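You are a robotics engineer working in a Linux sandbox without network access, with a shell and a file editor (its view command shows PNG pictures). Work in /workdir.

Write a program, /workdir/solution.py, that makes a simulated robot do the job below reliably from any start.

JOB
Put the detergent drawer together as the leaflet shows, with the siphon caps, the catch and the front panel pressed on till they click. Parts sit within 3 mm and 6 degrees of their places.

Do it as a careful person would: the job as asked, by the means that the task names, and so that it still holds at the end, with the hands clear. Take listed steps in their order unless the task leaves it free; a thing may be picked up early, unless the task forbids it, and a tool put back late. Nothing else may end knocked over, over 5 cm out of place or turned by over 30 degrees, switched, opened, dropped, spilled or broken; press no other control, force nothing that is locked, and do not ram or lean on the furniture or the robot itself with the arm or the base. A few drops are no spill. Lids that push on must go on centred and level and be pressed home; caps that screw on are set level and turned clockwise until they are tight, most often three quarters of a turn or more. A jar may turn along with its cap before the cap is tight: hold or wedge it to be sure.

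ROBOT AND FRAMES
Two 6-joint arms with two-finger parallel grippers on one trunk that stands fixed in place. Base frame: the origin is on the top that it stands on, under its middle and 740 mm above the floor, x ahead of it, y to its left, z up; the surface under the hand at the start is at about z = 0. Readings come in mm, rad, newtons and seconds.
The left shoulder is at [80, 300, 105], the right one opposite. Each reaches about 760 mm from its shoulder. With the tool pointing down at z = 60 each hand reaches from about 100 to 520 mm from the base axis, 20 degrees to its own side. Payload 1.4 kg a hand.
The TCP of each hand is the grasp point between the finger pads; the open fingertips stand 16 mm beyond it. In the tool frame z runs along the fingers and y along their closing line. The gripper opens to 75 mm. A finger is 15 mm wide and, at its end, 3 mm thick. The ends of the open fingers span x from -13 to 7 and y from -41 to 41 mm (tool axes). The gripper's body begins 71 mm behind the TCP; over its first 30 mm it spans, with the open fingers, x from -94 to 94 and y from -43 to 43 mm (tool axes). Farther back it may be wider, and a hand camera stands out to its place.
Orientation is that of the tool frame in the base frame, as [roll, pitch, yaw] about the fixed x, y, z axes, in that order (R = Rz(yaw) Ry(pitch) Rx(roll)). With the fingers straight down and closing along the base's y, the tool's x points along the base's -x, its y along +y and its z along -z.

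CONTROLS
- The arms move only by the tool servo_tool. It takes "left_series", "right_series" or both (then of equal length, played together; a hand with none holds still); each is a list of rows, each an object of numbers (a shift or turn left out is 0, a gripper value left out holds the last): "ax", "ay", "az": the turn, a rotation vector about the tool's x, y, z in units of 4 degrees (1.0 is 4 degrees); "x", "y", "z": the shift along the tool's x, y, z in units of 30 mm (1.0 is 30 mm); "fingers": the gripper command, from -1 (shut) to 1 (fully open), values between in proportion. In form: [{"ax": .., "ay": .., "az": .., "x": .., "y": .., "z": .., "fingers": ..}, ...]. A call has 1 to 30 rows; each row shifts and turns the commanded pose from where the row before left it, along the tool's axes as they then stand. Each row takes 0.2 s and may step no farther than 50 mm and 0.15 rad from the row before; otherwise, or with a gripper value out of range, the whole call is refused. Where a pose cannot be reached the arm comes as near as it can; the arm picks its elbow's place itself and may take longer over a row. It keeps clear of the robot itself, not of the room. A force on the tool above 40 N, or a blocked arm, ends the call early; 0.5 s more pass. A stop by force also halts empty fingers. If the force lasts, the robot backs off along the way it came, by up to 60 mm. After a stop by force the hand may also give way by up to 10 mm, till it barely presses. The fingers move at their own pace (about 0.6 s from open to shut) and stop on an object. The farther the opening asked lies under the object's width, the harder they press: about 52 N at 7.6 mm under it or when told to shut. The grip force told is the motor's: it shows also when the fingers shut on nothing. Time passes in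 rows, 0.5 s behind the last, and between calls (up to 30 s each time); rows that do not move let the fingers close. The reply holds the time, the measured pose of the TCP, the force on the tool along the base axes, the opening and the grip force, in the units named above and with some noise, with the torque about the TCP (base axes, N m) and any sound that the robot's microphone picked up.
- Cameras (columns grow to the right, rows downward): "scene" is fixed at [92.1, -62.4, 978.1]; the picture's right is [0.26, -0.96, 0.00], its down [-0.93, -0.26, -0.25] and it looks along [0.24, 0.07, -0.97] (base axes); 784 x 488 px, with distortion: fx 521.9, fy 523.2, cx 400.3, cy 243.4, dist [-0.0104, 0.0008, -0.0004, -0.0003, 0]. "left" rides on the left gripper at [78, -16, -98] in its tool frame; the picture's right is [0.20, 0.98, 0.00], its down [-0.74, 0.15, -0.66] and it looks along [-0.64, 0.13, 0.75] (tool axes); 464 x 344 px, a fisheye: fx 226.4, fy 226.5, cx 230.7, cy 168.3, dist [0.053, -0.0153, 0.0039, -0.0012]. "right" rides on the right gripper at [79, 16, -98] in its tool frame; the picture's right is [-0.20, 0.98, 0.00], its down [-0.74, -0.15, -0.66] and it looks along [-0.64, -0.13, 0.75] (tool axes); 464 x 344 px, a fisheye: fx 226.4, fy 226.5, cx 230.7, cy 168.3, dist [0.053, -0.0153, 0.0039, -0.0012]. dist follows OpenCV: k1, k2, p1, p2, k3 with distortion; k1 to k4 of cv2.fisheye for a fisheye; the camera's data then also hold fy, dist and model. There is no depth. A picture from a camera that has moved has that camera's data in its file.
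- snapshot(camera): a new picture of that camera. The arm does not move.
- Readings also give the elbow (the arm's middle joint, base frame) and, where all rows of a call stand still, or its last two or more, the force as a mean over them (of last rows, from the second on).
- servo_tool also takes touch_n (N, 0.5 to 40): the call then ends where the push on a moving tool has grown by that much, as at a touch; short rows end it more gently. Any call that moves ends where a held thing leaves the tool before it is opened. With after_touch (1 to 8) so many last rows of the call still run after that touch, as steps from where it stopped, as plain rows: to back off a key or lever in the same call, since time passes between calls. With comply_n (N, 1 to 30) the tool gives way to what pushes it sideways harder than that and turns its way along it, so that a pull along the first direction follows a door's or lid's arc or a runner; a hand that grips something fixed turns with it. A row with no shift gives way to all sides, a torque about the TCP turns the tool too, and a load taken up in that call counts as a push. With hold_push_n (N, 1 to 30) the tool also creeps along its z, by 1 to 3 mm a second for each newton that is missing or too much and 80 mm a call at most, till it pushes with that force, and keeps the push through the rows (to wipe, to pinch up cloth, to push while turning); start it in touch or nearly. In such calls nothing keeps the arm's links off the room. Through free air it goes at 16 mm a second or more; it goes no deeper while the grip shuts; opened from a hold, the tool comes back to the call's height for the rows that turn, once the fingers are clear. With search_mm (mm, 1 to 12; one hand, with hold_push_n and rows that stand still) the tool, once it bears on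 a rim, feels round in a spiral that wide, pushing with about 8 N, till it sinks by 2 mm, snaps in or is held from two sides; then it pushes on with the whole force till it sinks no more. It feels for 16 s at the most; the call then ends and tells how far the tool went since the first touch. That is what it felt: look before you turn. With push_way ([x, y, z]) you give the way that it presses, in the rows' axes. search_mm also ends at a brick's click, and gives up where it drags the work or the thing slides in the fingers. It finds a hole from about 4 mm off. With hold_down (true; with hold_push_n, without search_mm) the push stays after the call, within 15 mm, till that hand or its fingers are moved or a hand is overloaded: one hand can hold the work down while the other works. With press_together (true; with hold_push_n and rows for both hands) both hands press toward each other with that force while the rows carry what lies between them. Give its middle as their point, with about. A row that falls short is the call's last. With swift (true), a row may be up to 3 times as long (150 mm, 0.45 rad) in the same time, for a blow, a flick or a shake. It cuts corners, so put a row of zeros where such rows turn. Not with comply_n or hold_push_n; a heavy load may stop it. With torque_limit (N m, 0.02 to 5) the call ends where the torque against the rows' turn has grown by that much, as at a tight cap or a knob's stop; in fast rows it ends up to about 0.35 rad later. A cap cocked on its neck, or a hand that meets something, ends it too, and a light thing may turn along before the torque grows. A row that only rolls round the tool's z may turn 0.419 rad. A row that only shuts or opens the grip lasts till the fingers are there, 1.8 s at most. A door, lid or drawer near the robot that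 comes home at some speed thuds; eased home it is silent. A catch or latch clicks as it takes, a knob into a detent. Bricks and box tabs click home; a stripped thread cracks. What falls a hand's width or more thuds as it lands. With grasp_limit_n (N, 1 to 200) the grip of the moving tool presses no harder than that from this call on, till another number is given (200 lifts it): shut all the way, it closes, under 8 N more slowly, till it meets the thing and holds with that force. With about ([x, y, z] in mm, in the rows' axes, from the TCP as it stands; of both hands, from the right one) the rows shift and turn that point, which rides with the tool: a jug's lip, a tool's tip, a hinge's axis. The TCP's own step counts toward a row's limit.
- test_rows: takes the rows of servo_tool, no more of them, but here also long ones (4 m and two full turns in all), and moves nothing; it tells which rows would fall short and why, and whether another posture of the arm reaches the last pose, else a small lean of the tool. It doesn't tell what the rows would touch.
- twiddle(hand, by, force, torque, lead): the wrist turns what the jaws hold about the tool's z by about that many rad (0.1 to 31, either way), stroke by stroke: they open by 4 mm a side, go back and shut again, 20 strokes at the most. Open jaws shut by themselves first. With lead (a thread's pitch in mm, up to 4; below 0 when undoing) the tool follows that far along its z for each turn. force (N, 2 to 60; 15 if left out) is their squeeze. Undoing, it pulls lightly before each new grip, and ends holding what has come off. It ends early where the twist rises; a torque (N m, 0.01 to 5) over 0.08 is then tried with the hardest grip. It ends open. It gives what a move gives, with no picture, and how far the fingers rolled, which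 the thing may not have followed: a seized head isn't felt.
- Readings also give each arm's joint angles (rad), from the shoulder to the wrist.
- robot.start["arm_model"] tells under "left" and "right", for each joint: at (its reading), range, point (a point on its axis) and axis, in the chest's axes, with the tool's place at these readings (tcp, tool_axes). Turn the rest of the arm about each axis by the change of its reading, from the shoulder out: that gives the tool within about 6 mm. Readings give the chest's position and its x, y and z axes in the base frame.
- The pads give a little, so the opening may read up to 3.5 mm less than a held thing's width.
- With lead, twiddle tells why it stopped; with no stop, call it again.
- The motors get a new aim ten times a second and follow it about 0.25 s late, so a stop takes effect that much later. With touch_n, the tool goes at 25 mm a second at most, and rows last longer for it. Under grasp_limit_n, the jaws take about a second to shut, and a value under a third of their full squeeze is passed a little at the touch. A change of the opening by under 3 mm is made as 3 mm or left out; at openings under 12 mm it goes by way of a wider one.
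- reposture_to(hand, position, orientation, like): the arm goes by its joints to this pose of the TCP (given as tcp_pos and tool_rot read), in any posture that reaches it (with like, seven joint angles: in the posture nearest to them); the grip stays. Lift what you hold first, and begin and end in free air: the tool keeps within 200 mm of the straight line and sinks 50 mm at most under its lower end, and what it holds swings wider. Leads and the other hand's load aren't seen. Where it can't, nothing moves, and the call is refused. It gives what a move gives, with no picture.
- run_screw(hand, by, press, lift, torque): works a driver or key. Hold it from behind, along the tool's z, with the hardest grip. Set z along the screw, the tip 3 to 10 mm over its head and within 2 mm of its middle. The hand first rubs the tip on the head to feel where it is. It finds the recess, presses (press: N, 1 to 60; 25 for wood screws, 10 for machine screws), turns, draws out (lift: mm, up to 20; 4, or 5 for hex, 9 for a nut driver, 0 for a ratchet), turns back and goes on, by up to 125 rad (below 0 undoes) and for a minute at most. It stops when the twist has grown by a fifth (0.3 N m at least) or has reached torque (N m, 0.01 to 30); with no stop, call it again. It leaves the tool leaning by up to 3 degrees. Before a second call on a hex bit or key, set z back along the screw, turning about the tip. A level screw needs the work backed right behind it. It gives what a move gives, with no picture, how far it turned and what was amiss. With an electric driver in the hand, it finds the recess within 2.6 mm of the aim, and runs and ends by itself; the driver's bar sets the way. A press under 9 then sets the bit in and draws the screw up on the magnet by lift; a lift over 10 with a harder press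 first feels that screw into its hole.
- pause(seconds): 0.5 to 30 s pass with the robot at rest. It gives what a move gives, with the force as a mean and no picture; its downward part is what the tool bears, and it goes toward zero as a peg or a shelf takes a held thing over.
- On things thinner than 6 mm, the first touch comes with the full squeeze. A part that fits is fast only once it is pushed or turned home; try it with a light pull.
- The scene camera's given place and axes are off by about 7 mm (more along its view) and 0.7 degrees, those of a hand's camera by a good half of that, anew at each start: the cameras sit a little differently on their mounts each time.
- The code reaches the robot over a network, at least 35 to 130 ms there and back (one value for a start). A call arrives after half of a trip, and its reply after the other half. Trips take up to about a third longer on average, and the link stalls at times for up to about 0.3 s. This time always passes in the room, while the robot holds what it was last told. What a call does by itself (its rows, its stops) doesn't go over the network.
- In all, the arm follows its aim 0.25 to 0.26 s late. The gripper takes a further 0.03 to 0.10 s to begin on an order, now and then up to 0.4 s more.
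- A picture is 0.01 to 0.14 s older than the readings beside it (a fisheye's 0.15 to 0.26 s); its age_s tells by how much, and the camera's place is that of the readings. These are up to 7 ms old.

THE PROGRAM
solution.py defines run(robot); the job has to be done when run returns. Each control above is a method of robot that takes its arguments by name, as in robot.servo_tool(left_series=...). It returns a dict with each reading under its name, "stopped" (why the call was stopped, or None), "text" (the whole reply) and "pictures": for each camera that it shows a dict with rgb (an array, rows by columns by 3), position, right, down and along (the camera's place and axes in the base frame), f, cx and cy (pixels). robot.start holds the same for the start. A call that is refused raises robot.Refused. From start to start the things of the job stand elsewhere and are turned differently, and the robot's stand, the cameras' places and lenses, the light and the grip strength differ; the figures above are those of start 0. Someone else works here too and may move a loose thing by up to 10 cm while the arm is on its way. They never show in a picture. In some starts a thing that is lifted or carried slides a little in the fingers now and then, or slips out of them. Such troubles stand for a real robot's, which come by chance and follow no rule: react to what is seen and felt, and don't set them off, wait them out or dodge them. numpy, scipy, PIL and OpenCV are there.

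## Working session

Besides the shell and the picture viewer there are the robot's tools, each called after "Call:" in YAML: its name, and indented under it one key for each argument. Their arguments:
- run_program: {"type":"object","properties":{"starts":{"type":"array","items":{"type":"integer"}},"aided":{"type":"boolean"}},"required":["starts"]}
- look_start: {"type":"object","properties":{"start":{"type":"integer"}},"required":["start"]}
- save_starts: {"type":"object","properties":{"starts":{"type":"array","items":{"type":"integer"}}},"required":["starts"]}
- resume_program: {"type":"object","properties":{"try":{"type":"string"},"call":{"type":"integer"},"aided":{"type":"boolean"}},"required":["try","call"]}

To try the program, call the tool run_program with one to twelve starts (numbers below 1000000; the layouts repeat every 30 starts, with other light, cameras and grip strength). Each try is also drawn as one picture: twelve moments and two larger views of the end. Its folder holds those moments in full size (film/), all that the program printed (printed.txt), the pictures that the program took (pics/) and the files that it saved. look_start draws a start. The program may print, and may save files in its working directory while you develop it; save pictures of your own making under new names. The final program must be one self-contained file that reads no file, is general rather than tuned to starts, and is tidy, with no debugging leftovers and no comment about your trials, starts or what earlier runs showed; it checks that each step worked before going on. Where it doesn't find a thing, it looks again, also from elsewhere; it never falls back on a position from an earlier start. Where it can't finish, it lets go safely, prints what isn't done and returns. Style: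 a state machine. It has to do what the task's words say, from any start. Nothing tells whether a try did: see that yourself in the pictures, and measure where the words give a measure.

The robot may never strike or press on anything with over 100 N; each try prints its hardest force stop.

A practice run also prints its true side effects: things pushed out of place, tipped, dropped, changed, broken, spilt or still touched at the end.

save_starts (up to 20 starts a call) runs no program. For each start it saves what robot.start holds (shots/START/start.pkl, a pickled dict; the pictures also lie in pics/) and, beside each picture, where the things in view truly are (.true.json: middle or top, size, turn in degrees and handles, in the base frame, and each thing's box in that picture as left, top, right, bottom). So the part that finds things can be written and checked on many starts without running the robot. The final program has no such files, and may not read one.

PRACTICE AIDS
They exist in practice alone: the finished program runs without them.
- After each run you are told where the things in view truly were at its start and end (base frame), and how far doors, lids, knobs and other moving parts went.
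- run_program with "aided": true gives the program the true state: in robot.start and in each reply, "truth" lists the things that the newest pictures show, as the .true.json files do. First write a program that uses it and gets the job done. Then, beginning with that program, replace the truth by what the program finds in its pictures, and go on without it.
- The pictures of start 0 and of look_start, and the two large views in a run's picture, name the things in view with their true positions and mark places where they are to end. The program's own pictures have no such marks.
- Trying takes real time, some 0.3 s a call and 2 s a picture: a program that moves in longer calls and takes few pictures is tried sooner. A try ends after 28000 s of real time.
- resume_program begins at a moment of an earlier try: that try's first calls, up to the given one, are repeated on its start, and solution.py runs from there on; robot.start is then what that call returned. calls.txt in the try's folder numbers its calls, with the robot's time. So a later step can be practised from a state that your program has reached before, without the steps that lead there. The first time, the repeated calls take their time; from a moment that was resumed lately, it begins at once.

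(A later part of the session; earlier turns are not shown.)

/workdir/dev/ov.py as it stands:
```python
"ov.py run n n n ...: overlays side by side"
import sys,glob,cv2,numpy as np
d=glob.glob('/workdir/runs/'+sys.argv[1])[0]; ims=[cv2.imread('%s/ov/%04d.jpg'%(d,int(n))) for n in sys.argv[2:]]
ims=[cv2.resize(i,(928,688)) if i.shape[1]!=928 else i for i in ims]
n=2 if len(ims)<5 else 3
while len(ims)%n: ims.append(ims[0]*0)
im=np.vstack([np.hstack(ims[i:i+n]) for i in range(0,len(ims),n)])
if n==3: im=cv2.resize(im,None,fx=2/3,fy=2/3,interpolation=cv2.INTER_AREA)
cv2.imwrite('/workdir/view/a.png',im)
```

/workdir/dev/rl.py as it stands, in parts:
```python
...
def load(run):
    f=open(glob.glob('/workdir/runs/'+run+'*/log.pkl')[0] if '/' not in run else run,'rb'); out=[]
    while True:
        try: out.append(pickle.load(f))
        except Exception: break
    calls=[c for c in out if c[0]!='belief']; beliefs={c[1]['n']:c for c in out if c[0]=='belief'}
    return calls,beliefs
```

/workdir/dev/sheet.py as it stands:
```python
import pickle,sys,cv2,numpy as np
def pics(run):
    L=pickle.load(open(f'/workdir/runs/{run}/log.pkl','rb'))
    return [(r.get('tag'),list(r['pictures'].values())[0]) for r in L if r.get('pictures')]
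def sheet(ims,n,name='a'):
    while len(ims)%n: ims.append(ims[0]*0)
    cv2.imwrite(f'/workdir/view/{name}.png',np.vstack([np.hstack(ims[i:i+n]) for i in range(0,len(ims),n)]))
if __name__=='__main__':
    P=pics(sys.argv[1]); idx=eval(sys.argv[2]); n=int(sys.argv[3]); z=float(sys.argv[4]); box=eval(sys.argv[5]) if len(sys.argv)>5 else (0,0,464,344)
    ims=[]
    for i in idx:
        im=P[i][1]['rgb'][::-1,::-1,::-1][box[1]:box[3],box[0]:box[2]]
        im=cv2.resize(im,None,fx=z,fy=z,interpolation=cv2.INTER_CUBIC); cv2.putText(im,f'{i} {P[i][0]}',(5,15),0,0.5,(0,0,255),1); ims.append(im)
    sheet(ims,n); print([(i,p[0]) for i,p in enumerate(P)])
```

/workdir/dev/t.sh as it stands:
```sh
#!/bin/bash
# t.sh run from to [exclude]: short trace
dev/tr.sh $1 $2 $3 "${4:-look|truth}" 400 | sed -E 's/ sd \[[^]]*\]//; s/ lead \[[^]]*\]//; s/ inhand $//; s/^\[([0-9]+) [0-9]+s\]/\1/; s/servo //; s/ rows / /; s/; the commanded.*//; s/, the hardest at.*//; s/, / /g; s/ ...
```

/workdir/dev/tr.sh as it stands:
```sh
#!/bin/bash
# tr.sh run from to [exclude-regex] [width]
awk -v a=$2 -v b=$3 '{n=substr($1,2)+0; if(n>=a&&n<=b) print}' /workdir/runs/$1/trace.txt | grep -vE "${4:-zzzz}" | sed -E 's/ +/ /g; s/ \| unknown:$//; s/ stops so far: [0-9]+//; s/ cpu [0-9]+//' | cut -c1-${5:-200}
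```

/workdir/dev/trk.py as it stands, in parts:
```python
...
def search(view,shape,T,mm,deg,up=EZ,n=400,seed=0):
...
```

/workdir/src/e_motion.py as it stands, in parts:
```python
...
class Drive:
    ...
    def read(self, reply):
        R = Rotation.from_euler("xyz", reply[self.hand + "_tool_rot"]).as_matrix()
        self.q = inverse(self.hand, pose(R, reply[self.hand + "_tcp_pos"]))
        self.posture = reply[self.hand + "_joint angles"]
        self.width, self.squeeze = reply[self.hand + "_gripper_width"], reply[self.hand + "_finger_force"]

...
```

View /workdir/view/a.png

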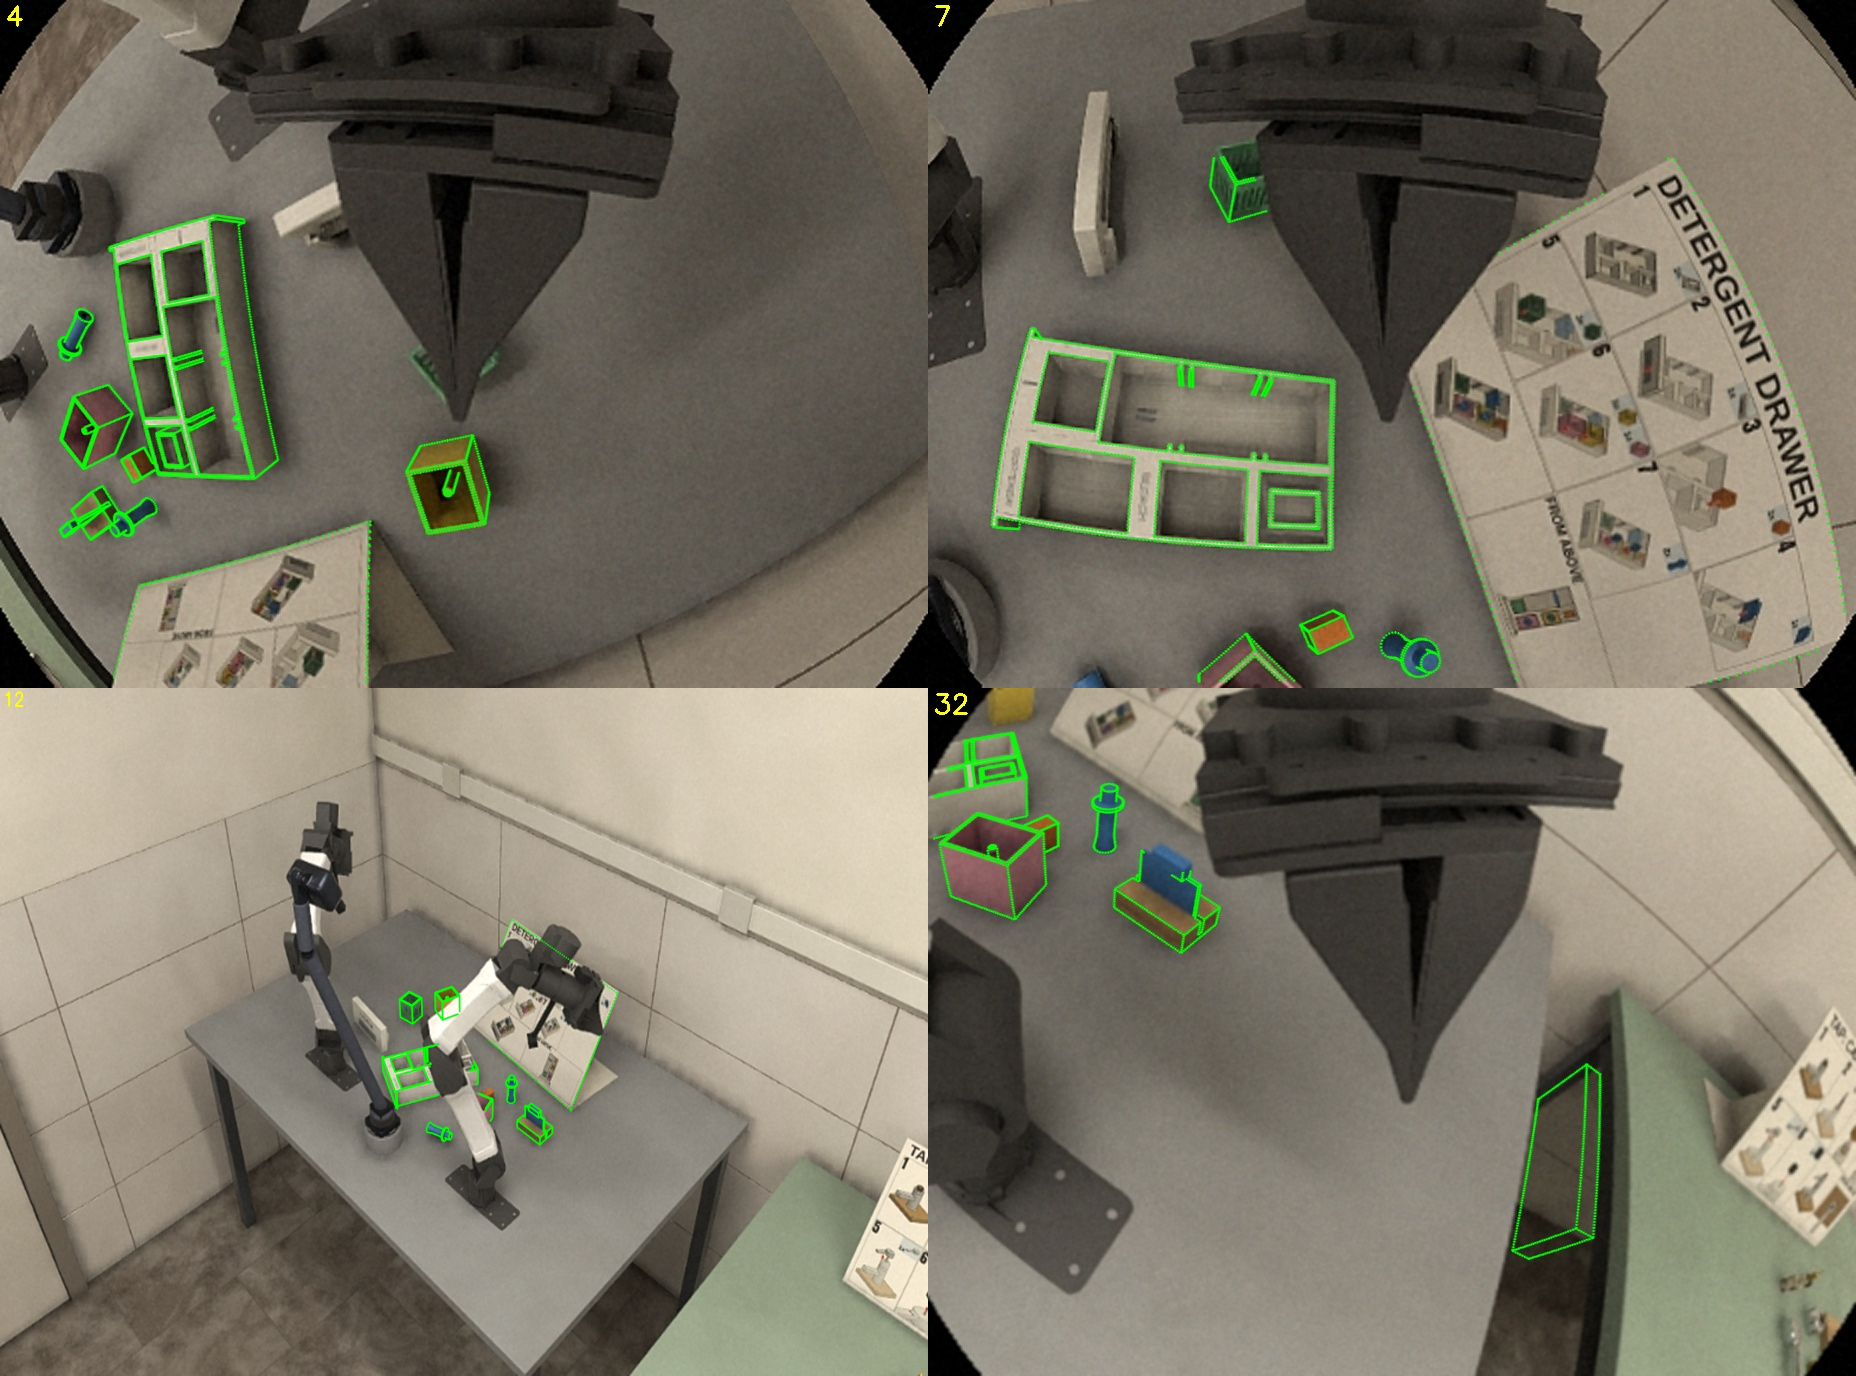

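```bash
cd /workdir; python3 - <<'EOF'
import glob,re
for f in sorted(glob.glob('runs/01[6-9]*/trace.txt')+glob.glob('runs/022*/trace.txt')):
    L=open(f).read().splitlines(); plan=None; off=''
    for i,l in enumerate(L):
        if re.search(r'\] plan panel (left|right)',l): plan=l
        if ' off ' in l: off=l
        if re.search(r'\] grip panel',l) and ' w 11' in plan:
            g=re.search(r' w (\S+) (\S+)',L[i+1]); nxt=[x for x in L[i+2:i+8] if 'servo' in x]
            res='DROP' if any('DROP' in x for x in L[i+1:i+5]) else 'SLIP' if any('left the tool' in x for x in nxt[:2]) else 'ok'
            o=re.search(r'off \S+ (\[[^]]*\])',off).group(1)
            print(f[5:17],re.search(r'pad \[[^]]*\] \S+',plan).group(0),g.group(1),g.group(2),o,res)
EOF
```

```text
Traceback (most recent call last):
  File "<stdin>", line 10, in <module>
AttributeError: 'NoneType' object has no attribute 'group'
```

```bash
cd /workdir; ls -la runs/022_start167 | head -20; ls runs/022_start167/pics | head -5; ls runs/022_start167/pics | wc -l; du -sh runs; df -h /workdir | tail -1; ls shots | wc -l; cat dev/rl.py dev/replay.py dev/truthw.py | head -120
```

```text
total 144416
drwxr-xr-x  6 agent agent      4096 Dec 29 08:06 .
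drwxr-xr-x 84 agent agent      4096 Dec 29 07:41 ..
-rw-r--r--  1 agent agent     11968 Jan  1  1970 calls.txt
drwxr-xr-x  2 agent agent      4096 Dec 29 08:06 film
-rw-r--r--  1 agent agent   1247329 Jan  1  1970 film.png
drwxr-xr-x  2 agent agent     12288 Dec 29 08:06 jobs
-rw-r--r--  1 agent agent 146333089 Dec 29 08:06 log.pkl
drwxr-xr-x  2 agent agent      4096 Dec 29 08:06 ov
drwxr-xr-x  2 agent agent     20480 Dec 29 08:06 pics
-rw-r--r--  1 agent agent      1393 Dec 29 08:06 printed.txt
-rw-r--r--  1 agent agent    124817 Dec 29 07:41 solution.py
-rw-r--r--  1 agent agent     92951 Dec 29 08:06 trace.txt
000_left.json
000_left.png
000_right.json
000_right.png
000_scene.json
438
5.2G	runs
/dev/vda        252G  7.6G   74G  10% /
30
"reading a run's log"
import pickle,glob
def load(run):
    f=open(glob.glob('/workdir/runs/'+run+'*/log.pkl')[0] if '/' not in run else run,'rb'); out=[]
    while True:
        try: out.append(pickle.load(f))
        except Exception: break
    calls=[c for c in out if c[0]!='belief']; beliefs={c[1]['n']:c for c in out if c[0]=='belief'}
    return calls,beliefs
"replay.py run [last call]: runs /workdir/solution.py on a run's logged replies, in /tmp/replay"
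import sys,os,shutil
sys.path[:0]=['/workdir','/workdir/dev']
from rl import load
C,B=load(sys.argv[1]); last=int(sys.argv[2]) if len(sys.argv)>2 else len(C)-1
d='/tmp/replay/'+sys.argv[1]; shutil.rmtree(d,ignore_errors=True); os.makedirs(d); os.chdir(d)
import solution
class R:
    start=C[0][2]; n=0
    class Refused(Exception): pass
    def __getattr__(s,name):
        def call(**k):
            R.n+=1
            if R.n>last or C[R.n][0]!=name: raise SystemExit('ends at %d'%R.n)
            return C[R.n][2]
        return call
solution.run(R())
"a World filled from the true poses of a layout"
from lib import *
from cam import truth,start
def true_pose(kind,x):
    if kind is LEAFLET: R=about(EZ,x['yaw']); return pose(R,np.r_[x['centre'][:2],0]-R@[0,96,0])
    if kind is GATE: R=about(EZ,x['yaw']); return pose(R,np.r_[x['centre'][:2],6])
    rest=kind.rests[1 if x['tilt']>45 else 0]
    return pose(about(EZ,x['yaw']),np.r_[x['centre'][:2],0])@rest
def layout(s):
    TR=truth(s); out={}
    for n,kind in {"drawer": DRAWER, "leaflet": LEAFLET, "panel": PANEL, "softener cup": SOFTENER, "bleach cup": BLEACH,"basket": BASKET, "catch": CATCH, "gate": GATE, "first cap": CAP, "second cap": CAP}.items():
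        c=[x for x in TR if x['name']==NAMES.get(n,n)]
        if n=='second cap': c=c[1:]
        if c: out[n]=true_pose(kind,c[0])
    if 'gate' in out: out['stand']=shifted(out['gate'],[0,0,-6])
    return out
def make(s):
    class R: start=globals()['start'](s)
    W=World(R())
    for n,T in layout(s).items():
        if n=='gate': W.gate.known=True
        else: W.things[n].lay(T,1,1)
    return W
```

```bash
cd /workdir; cat > dev/hookgrips.py <<'EOF'
import glob,re,sys
for f in sorted(sum([glob.glob('/workdir/runs/%s/trace.txt'%p) for p in sys.argv[1:]],[])):
    L=open(f).read().splitlines(); plan=''; off=''
    for i,l in enumerate(L):
        if re.search(r'\] plan panel (left|right)',l): plan=l
        if ' off ' in l: off=l
        if re.search(r'\] grip panel',l) and ' w 11' in plan:
            g=re.search(r' w (\S+) (\S+)',L[i+1]); nxt=[x for x in L[i+2:i+8] if 'servo' in x]
            res='DROP' if any('DROP' in x for x in L[i+1:i+5]) else 'SLIP' if any('left the tool' in x for x in nxt[:2]) else 'ok'
            o=re.search(r'off \S+ (\[[^]]*\])',off).group(1); ih=[re.search(r'inhand (\[.*\])',x) for x in L[i+1:i+30]]; ih=[x.group(1) for x in ih if x]
            print(f[14:26],l.split()[0],re.search(r'pad \[[^]]*\] \S+',plan).group(0),g and g.groups(),re.sub(' +',' ',o),res,re.sub(' +',' ',ih[0]) if ih and res=='ok' else '')
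EOF
python3 dev/hookgrips.py '01[7-9]*' '022*'
```

```text
Traceback (most recent call last):
  File "/workdir/dev/hookgrips.py", line 10, in <module>
    o=re.search(r'off \S+ (\[[^]]*\])',off).group(1); ih=[re.search(r'inhand (\[.*\])',x) for x in L[i+1:i+30]]; ih=[x.group(1) for x in ih if x]
      ^^^^^^^^^^^^^^^^^^^^^^^^^^^^^^^^^^^^^^^^^^^
AttributeError: 'NoneType' object has no attribute 'group'
```

```bash
cd /workdir; sed -i "s/if ' off ' in l: off=l/if re.search(r'\\\\]   off ',l): off=l/" dev/hookgrips.py; python3 dev/hookgrips.py '01[7-9]*' '022*'
```

```text
Traceback (most recent call last):
  File "/workdir/dev/hookgrips.py", line 10, in <module>
    o=re.search(r'off \S+ (\[[^]]*\])',off).group(1); ih=[re.search(r'inhand (\[.*\])',x) for x in L[i+1:i+30]]; ih=[x.group(1) for x in ih if x]
      ^^^^^^^^^^^^^^^^^^^^^^^^^^^^^^^^^^^^^^^^^^^
AttributeError: 'NoneType' object has no attribute 'group'
```

```bash
cd /workdir; cat > dev/hookgrips.py <<'EOF'
import glob,re,sys
for f in sorted(sum([glob.glob('/workdir/runs/%s/trace.txt'%p) for p in sys.argv[1:]],[])):
    L=open(f).read().splitlines(); plan=''; off=''
    for i,l in enumerate(L):
        if re.search(r'\] plan panel (left|right)',l): plan=l
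        m=re.search(r' off [0-9.]+ (\[[^]]*\])',l)
        if m: off=m.group(1)
        if re.search(r'\] grip panel',l) and ' w 11' in plan:
            g=re.search(r' w (\S+) (\S+)',L[i+1]); nxt=[x for x in L[i+2:i+8] if 'servo' in x]
            res='DROP' if any('DROP' in x for x in L[i+1:i+5]) else 'SLIP' if any('left the tool' in x for x in nxt[:2]) else 'ok'
            ih=[re.search(r'inhand (\[.*\])',x) for x in L[i+1:i+30]]; ih=[x.group(1) for x in ih if x]
            print(f[14:26],l.split()[0],re.search(r'pad \[[^]]*\] \S+',plan).group(0),g and g.groups(),re.sub(' +',' ',off),res,re.sub(' +',' ',ih[0]) if ih and res=='ok' else '')
EOF
python3 dev/hookgrips.py '01[7-9]*' '022*'
```

```text
017_start120 [14 pad [72. 14. 38.] +45 ('30.7', '0.0')  ok 
017_start120 [21 pad [-72.  10.  28.] +15 ('30.4', '0.1')  ok [-0.69 -0.06 1.8 0.36 -1.11 -0.23]
017_start120 [44 pad [72. 12. 28.] +45 ('21.1', '0.0') [ 0.44 -0.79 8.19] ok [-2.53 0.04 -0.42 0.5 -0.1 -0.02]
017_start121 [20 pad [72. 10. 28.] +15 ('31.2', '0.0')  ok [-2.03 -0.22 1.39 0.06 0.06 0.05]
017_start121 [41 pad [72. 12. 28.] +45 ('20.6', '0.0') [-0.19 0.84 7.84] ok 
017_start122 [14 pad [72. 10. 28.] +15 ('30.8', '0.1')  ok 
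017_start122 [40 pad [72. 12. 28.] +45 ('21.1', '0.0') [-0.39 -0.2 8.3 ] ok [-2.73 0.06 0.61 0.42 -0.1 0.24]
017_start123 [14 pad [-72.  10.  28.] +15 ('31.1', '0.1')  ok [-1.3 0.03 0.96 0.27 0.43 -0.5 ]
017_start123 [35 pad [72. 12. 28.] +45 ('20.4', '0.0') [0.47 2.3 6.38] ok [-2.81 0.09 0.87 0.71 0.18 0.55]
017_start124 [14 pad [72. 10. 28.] +15 ('31.3', '0.1')  ok [-0.76 0.16 1.4 -0.14 -0.72 -0.44]
017_start124 [39 pad [72. 12. 28.] +45 ('20.8', '0.1') [-0.84 0.45 7.28] ok [-2.65 0.06 -0.56 0.41 0.84 0.25]
017_start125 [14 pad [-72.  10.  28.] +15 ('30.6', '0.1')  ok [-1.72 0.08 -0.07 0.33 0.71 -0.35]
017_start125 [36 pad [72. 12. 28.] +45 ('20.7', '0.1') [1.96 0.25 8. ] ok 
017_start127 [14 pad [72. 10. 28.] +15 ('30.3', '0.0')  ok 
017_start127 [39 pad [72. 12. 28.] +45 ('20.7', '0.1') [-0.23 0.4 8.25] ok 
017_start128 [14 pad [72. 12. 28.] +45 ('20.5', '0.1')  ok 
017_start128 [28 pad [72. 12. 28.] +45 ('21.1', '0.0') [-1.35 -1.14 2.6 ] ok 
017_start129 [14 pad [72. 10. 28.] +15 ('31.2', '0.0')  ok [ 0.17 0.05 1.93 -0.22 -0.86 -0.32]
017_start129 [35 pad [72. 12. 28.] +45 ('20.5', '0.1') [-1.05 -0.67 8.43] ok 
017_start131 [14 pad [72. 10. 28.] +15 ('31.2', '0.1')  ok [-1.13 -0.13 1.11 -0.02 0.12 -0.23]
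017_start131 [37 pad [72. 12. 28.] +45 ('20.5', '0.1') [-1.01 0.75 6.95] ok 
018_start132 [19 pad [-72.  10.  28.] +15 ('11.2', '45.5') [-0.58 -0.74 0.08] ok [-0.74 -0.19 -0.52 0.34 -0.45 -0.35]
018_start132 [41 pad [72. 12. 28.] +45 ('11.2', '51.8') [ 0.33 -0.62 0.85] ok [-1.36 0. -0.22 0.66 0.76 0.38]
018_start133 [32 pad [72. 10. 28.] +15 ('11.2', '46.5') [-0.22 -0.52 -0.93] ok [-0.41 0. -1.36 0.11 -0.21 0.08]
018_start133 [54 pad [72. 12. 28.] +45 ('11.2', '46.1') [-1.35 -0.81 0.49] ok [-1.59 -0.11 -0.18 0.2 1.02 0.05]
018_start135 [19 pad [72. 12. 28.] +45 ('11.2', '47.4') [-1.51 -1.22 0.8 ] ok [-1.27 -0.07 -0.81 0.25 0.2 -0.05]
018_start136 [26 pad [72. 10. 28.] +30 ('11.0', '52.8') [0.09 0.37 0.53] ok [-0.52 -0.09 0.3 -1.43 -1. -0.96]
018_start136 [52 pad [72. 12. 28.] +45 ('11.2', '45.0') [ 0.66 -1.54 0.05] ok [-1.03 -0.1 -1.31 0.22 0.4 0.21]
018_start138 [30 pad [-72.  10.  28.] +15 ('11.0', '38.9') [ 0.23 -0.96 -0.03] ok [ 0.1 -0.09 0.83 0.81 -1.44 0.1 ]
018_start138 [55 pad [72. 12. 28.] +45 ('11.0', '41.6') [-0.65 -0.42 -0.66] ok [0.59 0.11 0.25 0.26 0.36 0.53]
018_start140 [19 pad [72. 10. 28.] +15 ('11.1', '46.1') [-1.08 -0.04 -0.92] ok [-0.74 -0.35 0.4 -0.46 2.99 -0.57]
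018_start140 [39 pad [72. 12. 28.] +45 ('11.1', '47.6') [-0.93 -1.23 0.88] ok [-1.38 -0.1 -0.41 0.33 0.68 0.29]
018_start141 [22 pad [72. 12. 28.] +45 ('11.2', '43.5') [-0.47 -0.67 0.6 ] ok [ 11.61 0.43 -1.3 1.05 -10.9 1.48]
018_start142 [35 pad [-72.  10.  28.] +15 ('10.9', '53.1') [0.29 0.25 0.8 ] ok [-0. -0.16 4.01 0.08 -4.64 -0.12]
018_start142 [60 pad [72. 12. 28.] +45 ('11.1', '53.9') [ 0.63 -0.84 0.51] ok [-0.88 -0.08 -0.99 0.21 0.05 0.15]
019_start144 [30 pad [72. 12. 28.] +45 ('11.1', '48.3') [-0.48 0.22 -0.27] ok [ 0.59 -0.08 -0.57 0.22 0.57 0.17]
019_start145 [19 pad [-72.  12.  28.] +45 ('11.2', '51.8') [0.13 1.33 0.95] ok [-1.06 -0.06 -0.31 0.13 -0.06 -0.25]
019_start146 [19 pad [72. 10. 28.] +15 ('11.1', '41.0') [-2.01 -1.38 -0.26] ok [ 0.7 -0.09 0.13 0.32 -3.51 -0.18]
019_start146 [47 pad [-72.  12.  28.] +45 ('11.1', '43.8') [-0.11 -0.78 0.36] ok [-0.39 -0.1 -0.81 0.32 0.56 -0.15]
019_start147 [19 pad [72. 10. 28.] +15 ('11.2', '45.0') [-0.3 -0.52 -0.16] ok [-0.02 -0.12 -1.09 0.09 -0.28 -0.02]
019_start147 [45 pad [72. 12. 28.] +45 ('11.2', '41.7') [-0.27 -0.2 0.49] ok [-0.26 -0.03 -0.27 0.2 0.52 0.17]
019_start148 [21 pad [72. 10. 28.] +15 ('11.1', '41.6') [ 0.33 -0.35 0.51] ok [ 0.36 -0.27 -1.46 -0.99 0.9 -1.09]
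019_start148 [47 pad [72. 12. 28.] +45 ('11.2', '46.7') [-1.9 -1.36 -0.69] ok [ 0.18 -0.03 -1.85 0.35 0.24 -0.02]
019_start149 [29 pad [72. 10. 28.] +15 ('11.1', '44.5') [-0.21 -0.19 0.27] ok [ 0.08 -0.15 -0.21 0.54 0.02 -0.02]
019_start149 [52 pad [72. 12. 28.] +45 ('11.2', '43.7') [-0.65 -0.55 -0.61] ok [ 0.04 -0.09 -1.17 0.02 1.62 0.44]
019_start150 [26 pad [-72.  10.  28.] +15 ('10.8', '46.9') [-1.27 0.02 -0.41] ok [ 0.81 -0.14 -0.51 0.35 -0.89 -0.21]
019_start150 [57 pad [72. 12. 28.] +45 ('11.2', '39.9') [-0.28 -0.24 -0.56] ok [ 0.78 -0.08 -1.03 0.19 0.38 0.14]
019_start151 [19 pad [72. 10. 28.] +15 ('11.1', '46.8') [-0.73 -1. -0.51] ok [-0.61 -0.17 -0.93 0.28 -0.47 -0.17]
019_start151 [39 pad [72. 12. 28.] +45 ('11.2', '42.6') [-0.89 -0.86 0.42] ok [-0.56 -0.04 -1. 0.2 0.61 0.27]
019_start152 [19 pad [72. 10. 28.] +15 ('11.0', '48.7') [-1.08 -0.08 0.72] ok [ 0.2 -0.15 0.5 -0.06 -0.44 -0.39]
019_start152 [42 pad [72. 12. 28.] +45 ('11.3', '47.4') [-0.25 -0.62 -0.21] ok [ 0.28 -0. -0.73 0.22 0.25 0.43]
019_start153 [21 pad [-72.  10.  28.] +15 ('11.0', '43.7') [-0.61 0.18 0.45] ok [-0.57 -0.1 -0.14 0.15 0.32 -0.12]
019_start153 [41 pad [72. 12. 28.] +45 ('11.2', '41.4') [-0.24 -1.61 0.94] ok [-1.53 -0.07 -0.76 0.23 0.78 -0.23]
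019_start154 [20 pad [72. 10. 28.] +15 ('11.2', '41.3') [0.68 0.55 1. ] ok [ 0.61 -0.18 0.22 -1.04 -0.73 -0.55]
019_start154 [44 pad [72. 12. 28.] +45 ('11.2', '43.8') [ 0.11 -0.47 0.46] ok [-0.41 0.01 -0.48 0.38 0.41 0.35]
019_start155 [19 pad [-72.  10.  28.] +15 ('10.9', '44.6') [-1.32 0.55 0.61] ok [-0.93 -0.04 -0.1 0.35 0.09 -0.21]
019_start155 [39 pad [72. 12. 28.] +45 ('11.3', '40.9') [-1.14 -1.99 -0.01] ok [-0.79 0.01 -1.99 0.5 0.28 -0.15]
022_start157 [22 pad [72. 10. 28.] +15 ('11.1', '49.4') [-1.4 -1.15 -0.23] DROP 
022_start157 [36 pad [-72.  10.  28.] +15 ('11.1', '44.3') [-1.06 -0.75 -0.23] SLIP 
022_start157 [48 pad [72. 10. 28.] +0 ('11.1', '45.6') [-1.26 1.26 0.11] ok [ 0.32 -0.1 -0.54 -0.04 -0.68 -0.49]
022_start157 [71 pad [72. 12. 28.] +45 ('11.1', '47.9') [-0.25 -0.7 0.57] ok [-0.5 -0.1 -1.24 0.21 0.62 -0.22]
022_start158 [19 pad [72. 12. 28.] +45 ('11.2', '47.6') [-1.11 0.74 0.11] DROP 
022_start158 [33 pad [-72.  14.  28.] +45 ('11.2', '44.7') [-0.43 0.07 0.67] SLIP 
022_start158 [45 pad [72. 12. 28.] +45 ('11.0', '49.1') [-0.64 -0.56 -0.64] ok [-0.56 -0.13 -1.67 0.25 5.48 0.24]
022_start159 [19 pad [72. 10. 28.] +15 ('11.2', '36.7') [-0.63 0.02 -0.18] ok [ 0.92 -0.07 -0.68 0.36 -0.6 -0.12]
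022_start159 [40 pad [72. 12. 28.] +45 ('11.2', '37.9') [-1.15 0.13 0.13] ok [-0.83 -0.17 -0.43 -0.15 1.94 -0. ]
022_start161 [19 pad [72. 10. 28.] +15 ('11.2', '45.2') [-0.41 0.07 -0.35] ok [-0.16 -0.1 -0.3 0.17 -0.61 -0.23]
022_start161 [41 pad [72. 12. 28.] +45 ('11.2', '39.2') [-1.83 -1.14 0.31] SLIP 
022_start161 [57 pad [-72.  10.  28.] +15 ('11.2', '42.2') [-1.36 -0.55 0.4 ] ok [ 0.7 -0. 1.62 0.36 -1.07 0.01]
022_start161 [89 pad [-72.  12.  28.] +45 ('11.2', '46.1') [0.32 1.23 0.51] ok [-0.78 -0.06 -0.52 0.03 -0.81 -0.26]
022_start162 [32 pad [72. 10. 28.] +15 ('11.1', '46.0') [-1.24 -0.02 0. ] ok [-0.03 -0.1 -0.89 -0.31 -0.25 -0.27]
022_start162 [62 pad [72. 12. 28.] +45 ('11.1', '51.0') [-0.74 -0.36 0.35] ok 
022_start162 [78 pad [72. 10. 28.] +0 ('11.1', '44.5') [-1.03 -0.23 -0.29] ok [-0.98 -0.1 -1.04 0.3 -0.14 -0.25]
022_start162 [100 pad [72. 12. 28.] +45 ('11.2', '43.2') [-0.08 -1.19 -0.25] ok [-0.62 0.02 -1.48 0.43 0.51 0.25]
022_start163 [23 pad [72. 10. 28.] +15 ('11.1', '49.3') [-0.72 -0.25 0.93] DROP 
022_start163 [39 pad [72. 10. 28.] +15 ('11.1', '48.8') [-1.35 -0.13 -1.21] SLIP 
022_start163 [51 pad [-72.  10.  28.] +15 ('11.1', '47.5') [-0.51 -0.49 0.3 ] SLIP 
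022_start163 [65 pad [72. 10. 28.] +30 ('11.1', '51.4') [-0.55 -0.82 -0.47] ok [-0.45 -0.23 -0.73 -0.63 -0.76 -0.57]
022_start163 [87 pad [72. 14. 38.] +45 ('11.1', '43.6') [-1.15 -1.18 1.04] SLIP 
022_start163 [101 pad [72. 14. 38.] +45 ('11.1', '43.6') [-0.23 -0.86 -0.63] ok [ 0.05 -0.07 -1.74 0.08 0.69 0.07]
022_start164 [68 pad [72. 10. 28.] +15 ('11.1', '39.1') [-1.36 0.28 0.39] ok 
022_start164 [88 pad [72. 12. 28.] +45 ('11.1', '40.7') [-0.11 0.62 -0.35] ok [ 0.06 0.04 -0.36 0.53 0.45 0.54]
022_start165 [22 pad [72. 12. 28.] +45 ('11.1', '45.2') [-0.43 -1.74 -0.22] ok [-0.87 -0.12 -2.31 -0.07 0.26 -0.02]
022_start166 [20 pad [72. 10. 28.] +30 ('11.1', '53.2') [-0.56 -2. 1.33] ok [ 0.29 -0.13 0.24 -0.25 -0.9 -0.39]
022_start166 [46 pad [72. 12. 28.] +45 ('11.1', '52.6') [ 0.31 -0.62 0.42] ok [-0.53 -0.06 -0.55 0.25 0.26 0.26]
```

```bash
cd /workdir; for s in 156:129 157:238 158:170 160:188 161:346 162:340 164:306 165:229 167:124 159:178; do r=${s%:*}; n=${s#*:}; echo "== $r"; dev/t.sh 022_start$r $n $((n+7)) "servo|truth" 200 | grep -v "^$" | head -6; done; python3 - <<'EOF'
import sys; sys.path[:0]=['/workdir/dev']
from rl import load
for r,n in ((156,129),(157,238),(158,170),(160,188),(161,346),(162,340),(164,306),(165,229),(167,124),(159,178)):
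    C,B=load('022_start%d'%r)
    for k in range(n,n+14):
        if C[k][0]=='snapshot':
            g=[x for x in C[k][2].get('truth',[]) if x['name']=='liquid gate']
            if g: print(r,k,C[k][1],g[0]['centre'],g[0]['tilt'],g[0]['yaw']); break
    else: print(r,'not in view')
    del C,B
EOF
```

```text
== 156
129 search gate
131 look scene drawer:0.97/83%/x2 panel:0.63/94%/x2 softener:0.95/100%/x0 stand:0.86/100%/x1 second:0.83/100%/x1 bleach:0.91/99%/x1 first:0.82/100%/x1 basket:0.86/100%/x1 leaflet:0.98/98%/x11 catch:0.
133 look left drawer:0.90/77%/x1 panel:0.54/24%/x1 bleach:0.90/100%/x1 softener:0.89/74%/x2 first:0.77/90%/x2 catch:0.90/51%/x1 leaflet:0.90/40%/x15 | unknown: gate
135 look left drawer:0.92/67%/x3 bleach:0.91/99%/x1 softener:0.91/45%/x2 first:0.80/90%/x2 catch:0.89/70%/x1 leaflet:0.91/49%/x12 | unknown: gate
== 157
238 search gate
240 look scene panel:0.67/75%/x1 bleach:0.88/100%/x1 basket:0.72/40%/x1 softener:0.77/100%/x1 leaflet:0.97/100%/x7 stand:MISS(0.00) second cap:MISS(0.00) | unknown: stand gate second cap
242 look right drawer:0.85/24%/x6 softener:0.81/93%/x3 first:0.58/100%/x27 leaflet:0.98/28%/x4 gate:0.77/98%/x1 second:0.68/73%/x2 | unknown: stand
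242 plan gate
242 inspect gate
244 look right panel:0.74/35%/x2 first:0.67/100%/x3 softener:0.87/96%/x6 gate:0.70/93%/x2 second:0.83/100%/x2 leaflet:0.97/23%/x1 | unknown: stand
== 158
170 search gate
172 look scene drawer:0.92/89%/x2 panel:0.59/76%/x1 softener:0.92/100%/x0 stand:0.70/100%/x1 bleach:0.87/71%/x1 second:0.79/100%/x2 first:0.86/100%/x0 basket:0.84/100%/x1 leaflet:0.98/100%/x11 catch:0
174 look right stand:0.60/93%/x3 softener:0.88/48%/x1 second:0.78/90%/x3 | unknown: gate
176 look right stand:0.65/89%/x1 softener:0.80/100%/x1 second:0.72/99%/x4 first:0.74/60%/x2 | unknown: gate
== 160
188 search gate
190 look scene basket:0.86/100%/x0 bleach:0.92/65%/x0 stand:0.65/100%/x1 second:0.59/100%/x1 leaflet:0.80/46%/x4 first cap:MISS(0.01) | unknown: gate first cap
192 look right stand:0.63/88%/x1 second:0.75/52%/x2 leaflet:0.93/37%/x7 first:0.76/98%/x2 | unknown: gate
194 look right stand:0.64/89%/x2 first:0.90/90%/x3 leaflet:0.98/24%/x3 | unknown: gate
== 161
346 search gate
348 look scene drawer:0.88/85%/x2 panel:0.78/80%/x1 softener:0.92/100%/x0 stand:0.67/100%/x0 bleach:0.88/100%/x0 basket:0.87/100%/x0 second:0.73/100%/x2 first:0.77/100%/x5 leaflet:0.95/62%/x5 catch:0.
350 look right stand:0.68/89%/x4 second:0.77/100%/x4 panel:0.52/42%/x1 | unknown: gate
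352 look right stand:0.68/91%/x3 second:0.62/100%/x2 | unknown: gate
== 162
340 search gate
342 look scene drawer:0.92/84%/x1 panel:0.88/99%/x2 bleach:0.89/100%/x1 basket:0.79/100%/x0 leaflet:0.97/100%/x8 catch:0.92/64%/x0 second cap:MISS(0.34) softener cup:MISS(0.39) | unknown: gate second 
344 look left drawer:0.75/66%/x1 stand:0.78/93%/x7 softener:0.81/67%/x1 first:0.75/100%/x4 leaflet:0.88/42%/x3 second:0.73/98%/x3 | unknown: gate
346 look left drawer:0.78/25%/x0 panel:0.61/64%/x4 softener:0.80/100%/x1 stand:0.76/88%/x2 bleach:0.70/61%/x2 first:0.67/100%/x4 second:0.89/22%/x1 leaflet:0.83/29%/x3 | unknown: gate
== 164
306 search gate
308 look scene panel:0.64/43%/x1 softener:0.80/70%/x0 stand:0.65/100%/x1 second:0.72/100%/x1 bleach:0.70/100%/x1 basket:0.71/100%/x1 leaflet:0.94/79%/x2 | unknown: gate
310 look right stand:0.65/87%/x6 softener:0.89/50%/x1 second:0.79/100%/x3 | unknown: gate
312 look right stand:0.60/92%/x1 softener:0.91/96%/x2 second:0.80/100%/x2 | unknown: gate
== 165
229 search gate
231 look scene drawer:0.97/83%/x1 panel:0.85/99%/x1 softener:0.96/100%/x0 stand:0.49/88%/x1 first:0.90/100%/x0 basket:0.93/100%/x0 second:0.77/96%/x2 bleach:0.88/100%/x1 leaflet:0.98/86%/x8 catch:0.95
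233 look right stand:0.67/93%/x1 first:0.60/83%/x3 | unknown: gate
235 look right stand:0.67/89%/x2 softener:0.95/22%/x1 first:0.77/100%/x5 second:0.83/66%/x2 | unknown: gate
== 167
124 search gate
126 look scene drawer:0.74/55%/x0 stand:0.76/100%/x0 bleach:0.56/98%/x0 second:0.65/100%/x0 first:0.59/100%/x1 basket:0.75/100%/x0 leaflet:0.85/75%/x1 panel:MISS(0.24) | unknown: panel gate
128 look right softener:0.91/57%/x1 stand:0.73/92%/x2 leaflet:0.97/40%/x10 | unknown: panel gate
130 look right softener:0.94/95%/x3 stand:0.72/92%/x2 second:0.68/79%/x5 leaflet:0.94/23%/x5 | unknown: panel gate
== 159
178 search gate
180 look scene second:0.81/100%/x0 basket:0.83/100%/x0 bleach:0.80/100%/x0 leaflet:0.92/71%/x6 gate:0.94/57%/x0 stand:MISS(0.36) first cap:MISS(0.41)
180 plan gate
180 inspect gate
182 look right gate:0.86/99%/x2 first:0.84/30%/x2 stand:0.58/45%/x7
182 plan gate
156 131 {'camera': 'scene'} [392.0, 215.0, 35.0] 180 -164.0
157 240 {'camera': 'scene'} [371.0, -87.0, 5.0] 85 -99.0
158 172 {'camera': 'scene'} [398.0, -627.0, 37.0] 3 -90.0
160 190 {'camera': 'scene'} [398.0, -305.0, 37.0] 6 -90.0
161 348 {'camera': 'scene'} [402.0, -327.0, 37.0] 6 -90.0
162 342 {'camera': 'scene'} [402.0, -146.0, 37.0] 6 -90.0
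164 308 {'camera': 'scene'} [402.0, -315.0, 37.0] 6 -90.0
165 231 {'camera': 'scene'} [399.0, -181.0, 37.0] 2 -90.0
167 126 {'camera': 'scene'} [302.0, -207.0, 35.0] 11 -89.0
159 180 {'camera': 'scene'} [397.0, -307.0, 27.0] 85 -80.0
```

```bash
cd /workdir; cat dev/rests.py dev/hem.py; ls runs/022_start157/jobs | sort -n | awk -F_ '$1>236 && $1<260' | tr '\n' ' '; cat dev/lib.py | head -30
```

```text
"every kind in every rest at random free places: whole chain of regrips"
from truthw import *
DROP=float(os.environ.get("DROP",14)); rng=np.random.default_rng(int(sys.argv[1]))
for k in eval(sys.argv[2]):
  st=STEPS[k]
  for r in range(9):
    res=[]
    for trial in range(int(sys.argv[3])):
        n=rng.integers(30); W=make(n)
        for a in W.arms: a.q=ASIDE.copy()
        for s in STEPS[:k]: W.things[s.part].put(W.things[s.host],s.home,0); W.things[s.part].fitted=True
        t=W.things[st.part]; host=W.things[st.host]; kind=t.kind
        if r>=len(kind.rests): break
        t.lay(pose(about(EZ,rng.uniform(0,360)),t.middle()*[1,1,0]+[-70*(kind is GATE),-70*(kind is GATE),0])@kind.rests[r],1,1); t.handled=True
        home=host.world()@st.home; stroke=host.kind.shape.high[2]-st.home[2,3]+12; t0=time.time(); out='loop'
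        for i in range(7):
            p=plan_move(W,t,home,stroke,rng) or (not st.clicks and plan_move(W,t,shifted(home,DROP*EZ),stroke-DROP,rng)) or None
            if p is None: out='NONE%d'%i; break
            if p[2]: out=str(i)+("(%.0f)"%np.degrees(np.arccos(-p[0].grasp[2,2])) if kind is GATE else ""); break
            t.lay(p[1].place,1,1)
        res.append(out)
    if res: print(st.part,r,*res,'%.0fs'%(time.time()-t0),flush=True)
"parts rolled against obstacles: is there a grip, is there a sweep, is there a grip after it"
from truthw import *
rng=np.random.default_rng(int(sys.argv[1])); ims=[]
for trial in range(int(sys.argv[2])):
    n=rng.integers(30); W=make(n); k=rng.choice([0,1,1,2,3,4,5,6,6,6,7]); st=STEPS[k]
    for a in W.arms: a.q=ASIDE.copy()
    for s in STEPS[:k]: W.things[s.part].put(W.things[s.host],s.home,0); W.things[s.part].fitted=True
    t=W.things[st.part]; host=W.things[st.host]; kind=t.kind; room=Room(W,t); p0=t.middle()*[1,1,0]
    rest=kind.rests[-1] if kind in(CAP,PANEL) else kind.rests[rng.integers(len(kind.rests))]
    dense=thinned(along_edges(kind.shape.solids,4),3)
    for _ in range(200):
        T=pose(about(EZ,rng.uniform(0,360)),p0+rng.normal(size=3)*[15,15,0])@rest; way=about(EZ,rng.uniform(0,360))[:,0]
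        if room.gap(apply(T,dense),0)<-1: continue
        d=next((d for d in range(130) if room.gap(apply(shifted(T,d*way),dense),0)<-1),None)
        if d: T=shifted(T,(d-1)*way); break
    else: continue
    t.lay(T,1,1); t.handled=True; home=host.world()@st.home; stroke=host.kind.shape.high[2]-st.home[2,3]+12
    t0=time.time(); ok=plan_move(W,t,home,stroke,rng) is not None; out=[n,t.name,t.middle().round(),'up %.1f'%T[2,2],'grip' if ok else 'NONE','%.1fs'%(time.time()-t0)]
    if not ok:
        t0=time.time(); s=plan_sweep(W,t,rng); out+=['sweep' if s else 'NOSWEEP','%.1fs'%(time.time()-t0)]
        c=(t.middle()[:2]-Room.CORNER).astype(int); H=Room(W).heights[c[0]-100:c[0]+100,c[1]-100:c[1]+100]
        im=cv2.resize(np.dstack([np.where(H>0,np.clip(H*2+70,0,255),0).astype(np.uint8)]*3),None,fx=2,fy=2)
        if s:
            G=T@s[1]; px=lambda p:tuple(((p[:2]-t.middle()[:2]+100)*2).astype(int)[::-1].tolist())
            for p in apply(G,tip_points(0)): cv2.circle(im,px(p),1,(0,200,0))
            a=apply(G,FINGER_END[:2].mean(0)); cv2.arrowedLine(im,px(a),px(a+s[2]),(0,0,255),2)
            t.lay(shifted(T,SWEEP*unit(s[2])),1,1); out.append('then grip' if plan_move(W,t,home,stroke,rng) else 'then NONE')
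        ims.append(im)
    print(*out,flush=True)
while len(ims)%4: ims.append(ims[0]*0)
cv2.imwrite('/workdir/view/hem%s.png'%sys.argv[1],np.vstack([np.hstack(ims[i:i+4]) for i in range(0,len(ims),4)]))
237_lose.pkl 237_recover.pkl 237_start_over.pkl 238_search.pkl 242_inspect.pkl 242_plan.pkl 244_plan.pkl 244_sweep.pkl 253_inspect.pkl 255_inspect.pkl 255_plan.pkl 257_plan.pkl 257_sweep.pkl import pickle,time,sys,json,glob,os
for f in sorted(glob.glob('/workdir/src/*.py')): exec(compile(open(f).read(),f,'exec'))
np.set_printoptions(linewidth=200,suppress=True,precision=2)
from sheet import sheet
def overlay(W,z=2):
    v=W.view; im=cv2.resize(v.rgb[:,:,::-1],None,fx=z,fy=z,interpolation=cv2.INTER_CUBIC)
    for t in W.known():
        T=t.within(W.camera)[0]
        try: o=Outline(v,t.kind.shape,t.kind.colour,T,t.world()[2,:3],[(a,inv(W.camera.world())@b,c) for a,b,c in W.screens(t,t.world())])
        except Exception as e: continue
        for u in o.uv: cv2.circle(im,tuple(int(a) for a in((u+.5)*z-.5)*16),10,(0,255,0) if W.seen(t) else (0,0,255),-1,cv2.LINE_AA,4)
    return im[::-1,::-1].copy() if v.fisheye else im
NAMES={'drawer':'detergent drawer','leaflet':'detergent drawer leaflet','panel':'drawer front panel','basket':'tablet basket','catch':'release catch','gate':'liquid gate','first cap':'siphon cap','second cap':'siphon cap'}
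def versus(W,truth):
    out=[]
    for n,t in W.things.items():
        c=[x for x in truth if x['name']==NAMES.get(n,n)]
        if not t.known: out.append(n+':?'); continue
        if not c: continue
        m=t.middle(); x=min(c,key=lambda x:np.linalg.norm(m-x['centre'])); tilt=np.degrees(np.arccos(np.clip(t.world()[2,2],-1,1)))
        out.append(f"{n}:{np.linalg.norm((m-x['centre'])[:2]):.0f}"+('' if abs(tilt-x['tilt'])<10 else ' TILT')+f"({t.score:.2f}{'*' if W.seen(t) else ''})")
    return ' '.join(out)
```

```bash
cd /workdir; python3 dev/ov.py 022_start157 240 244 255 277; cp view/a.png view/b.png; python3 dev/ov.py 022_start156 133 135 137 139
```

```text
(no output)
```

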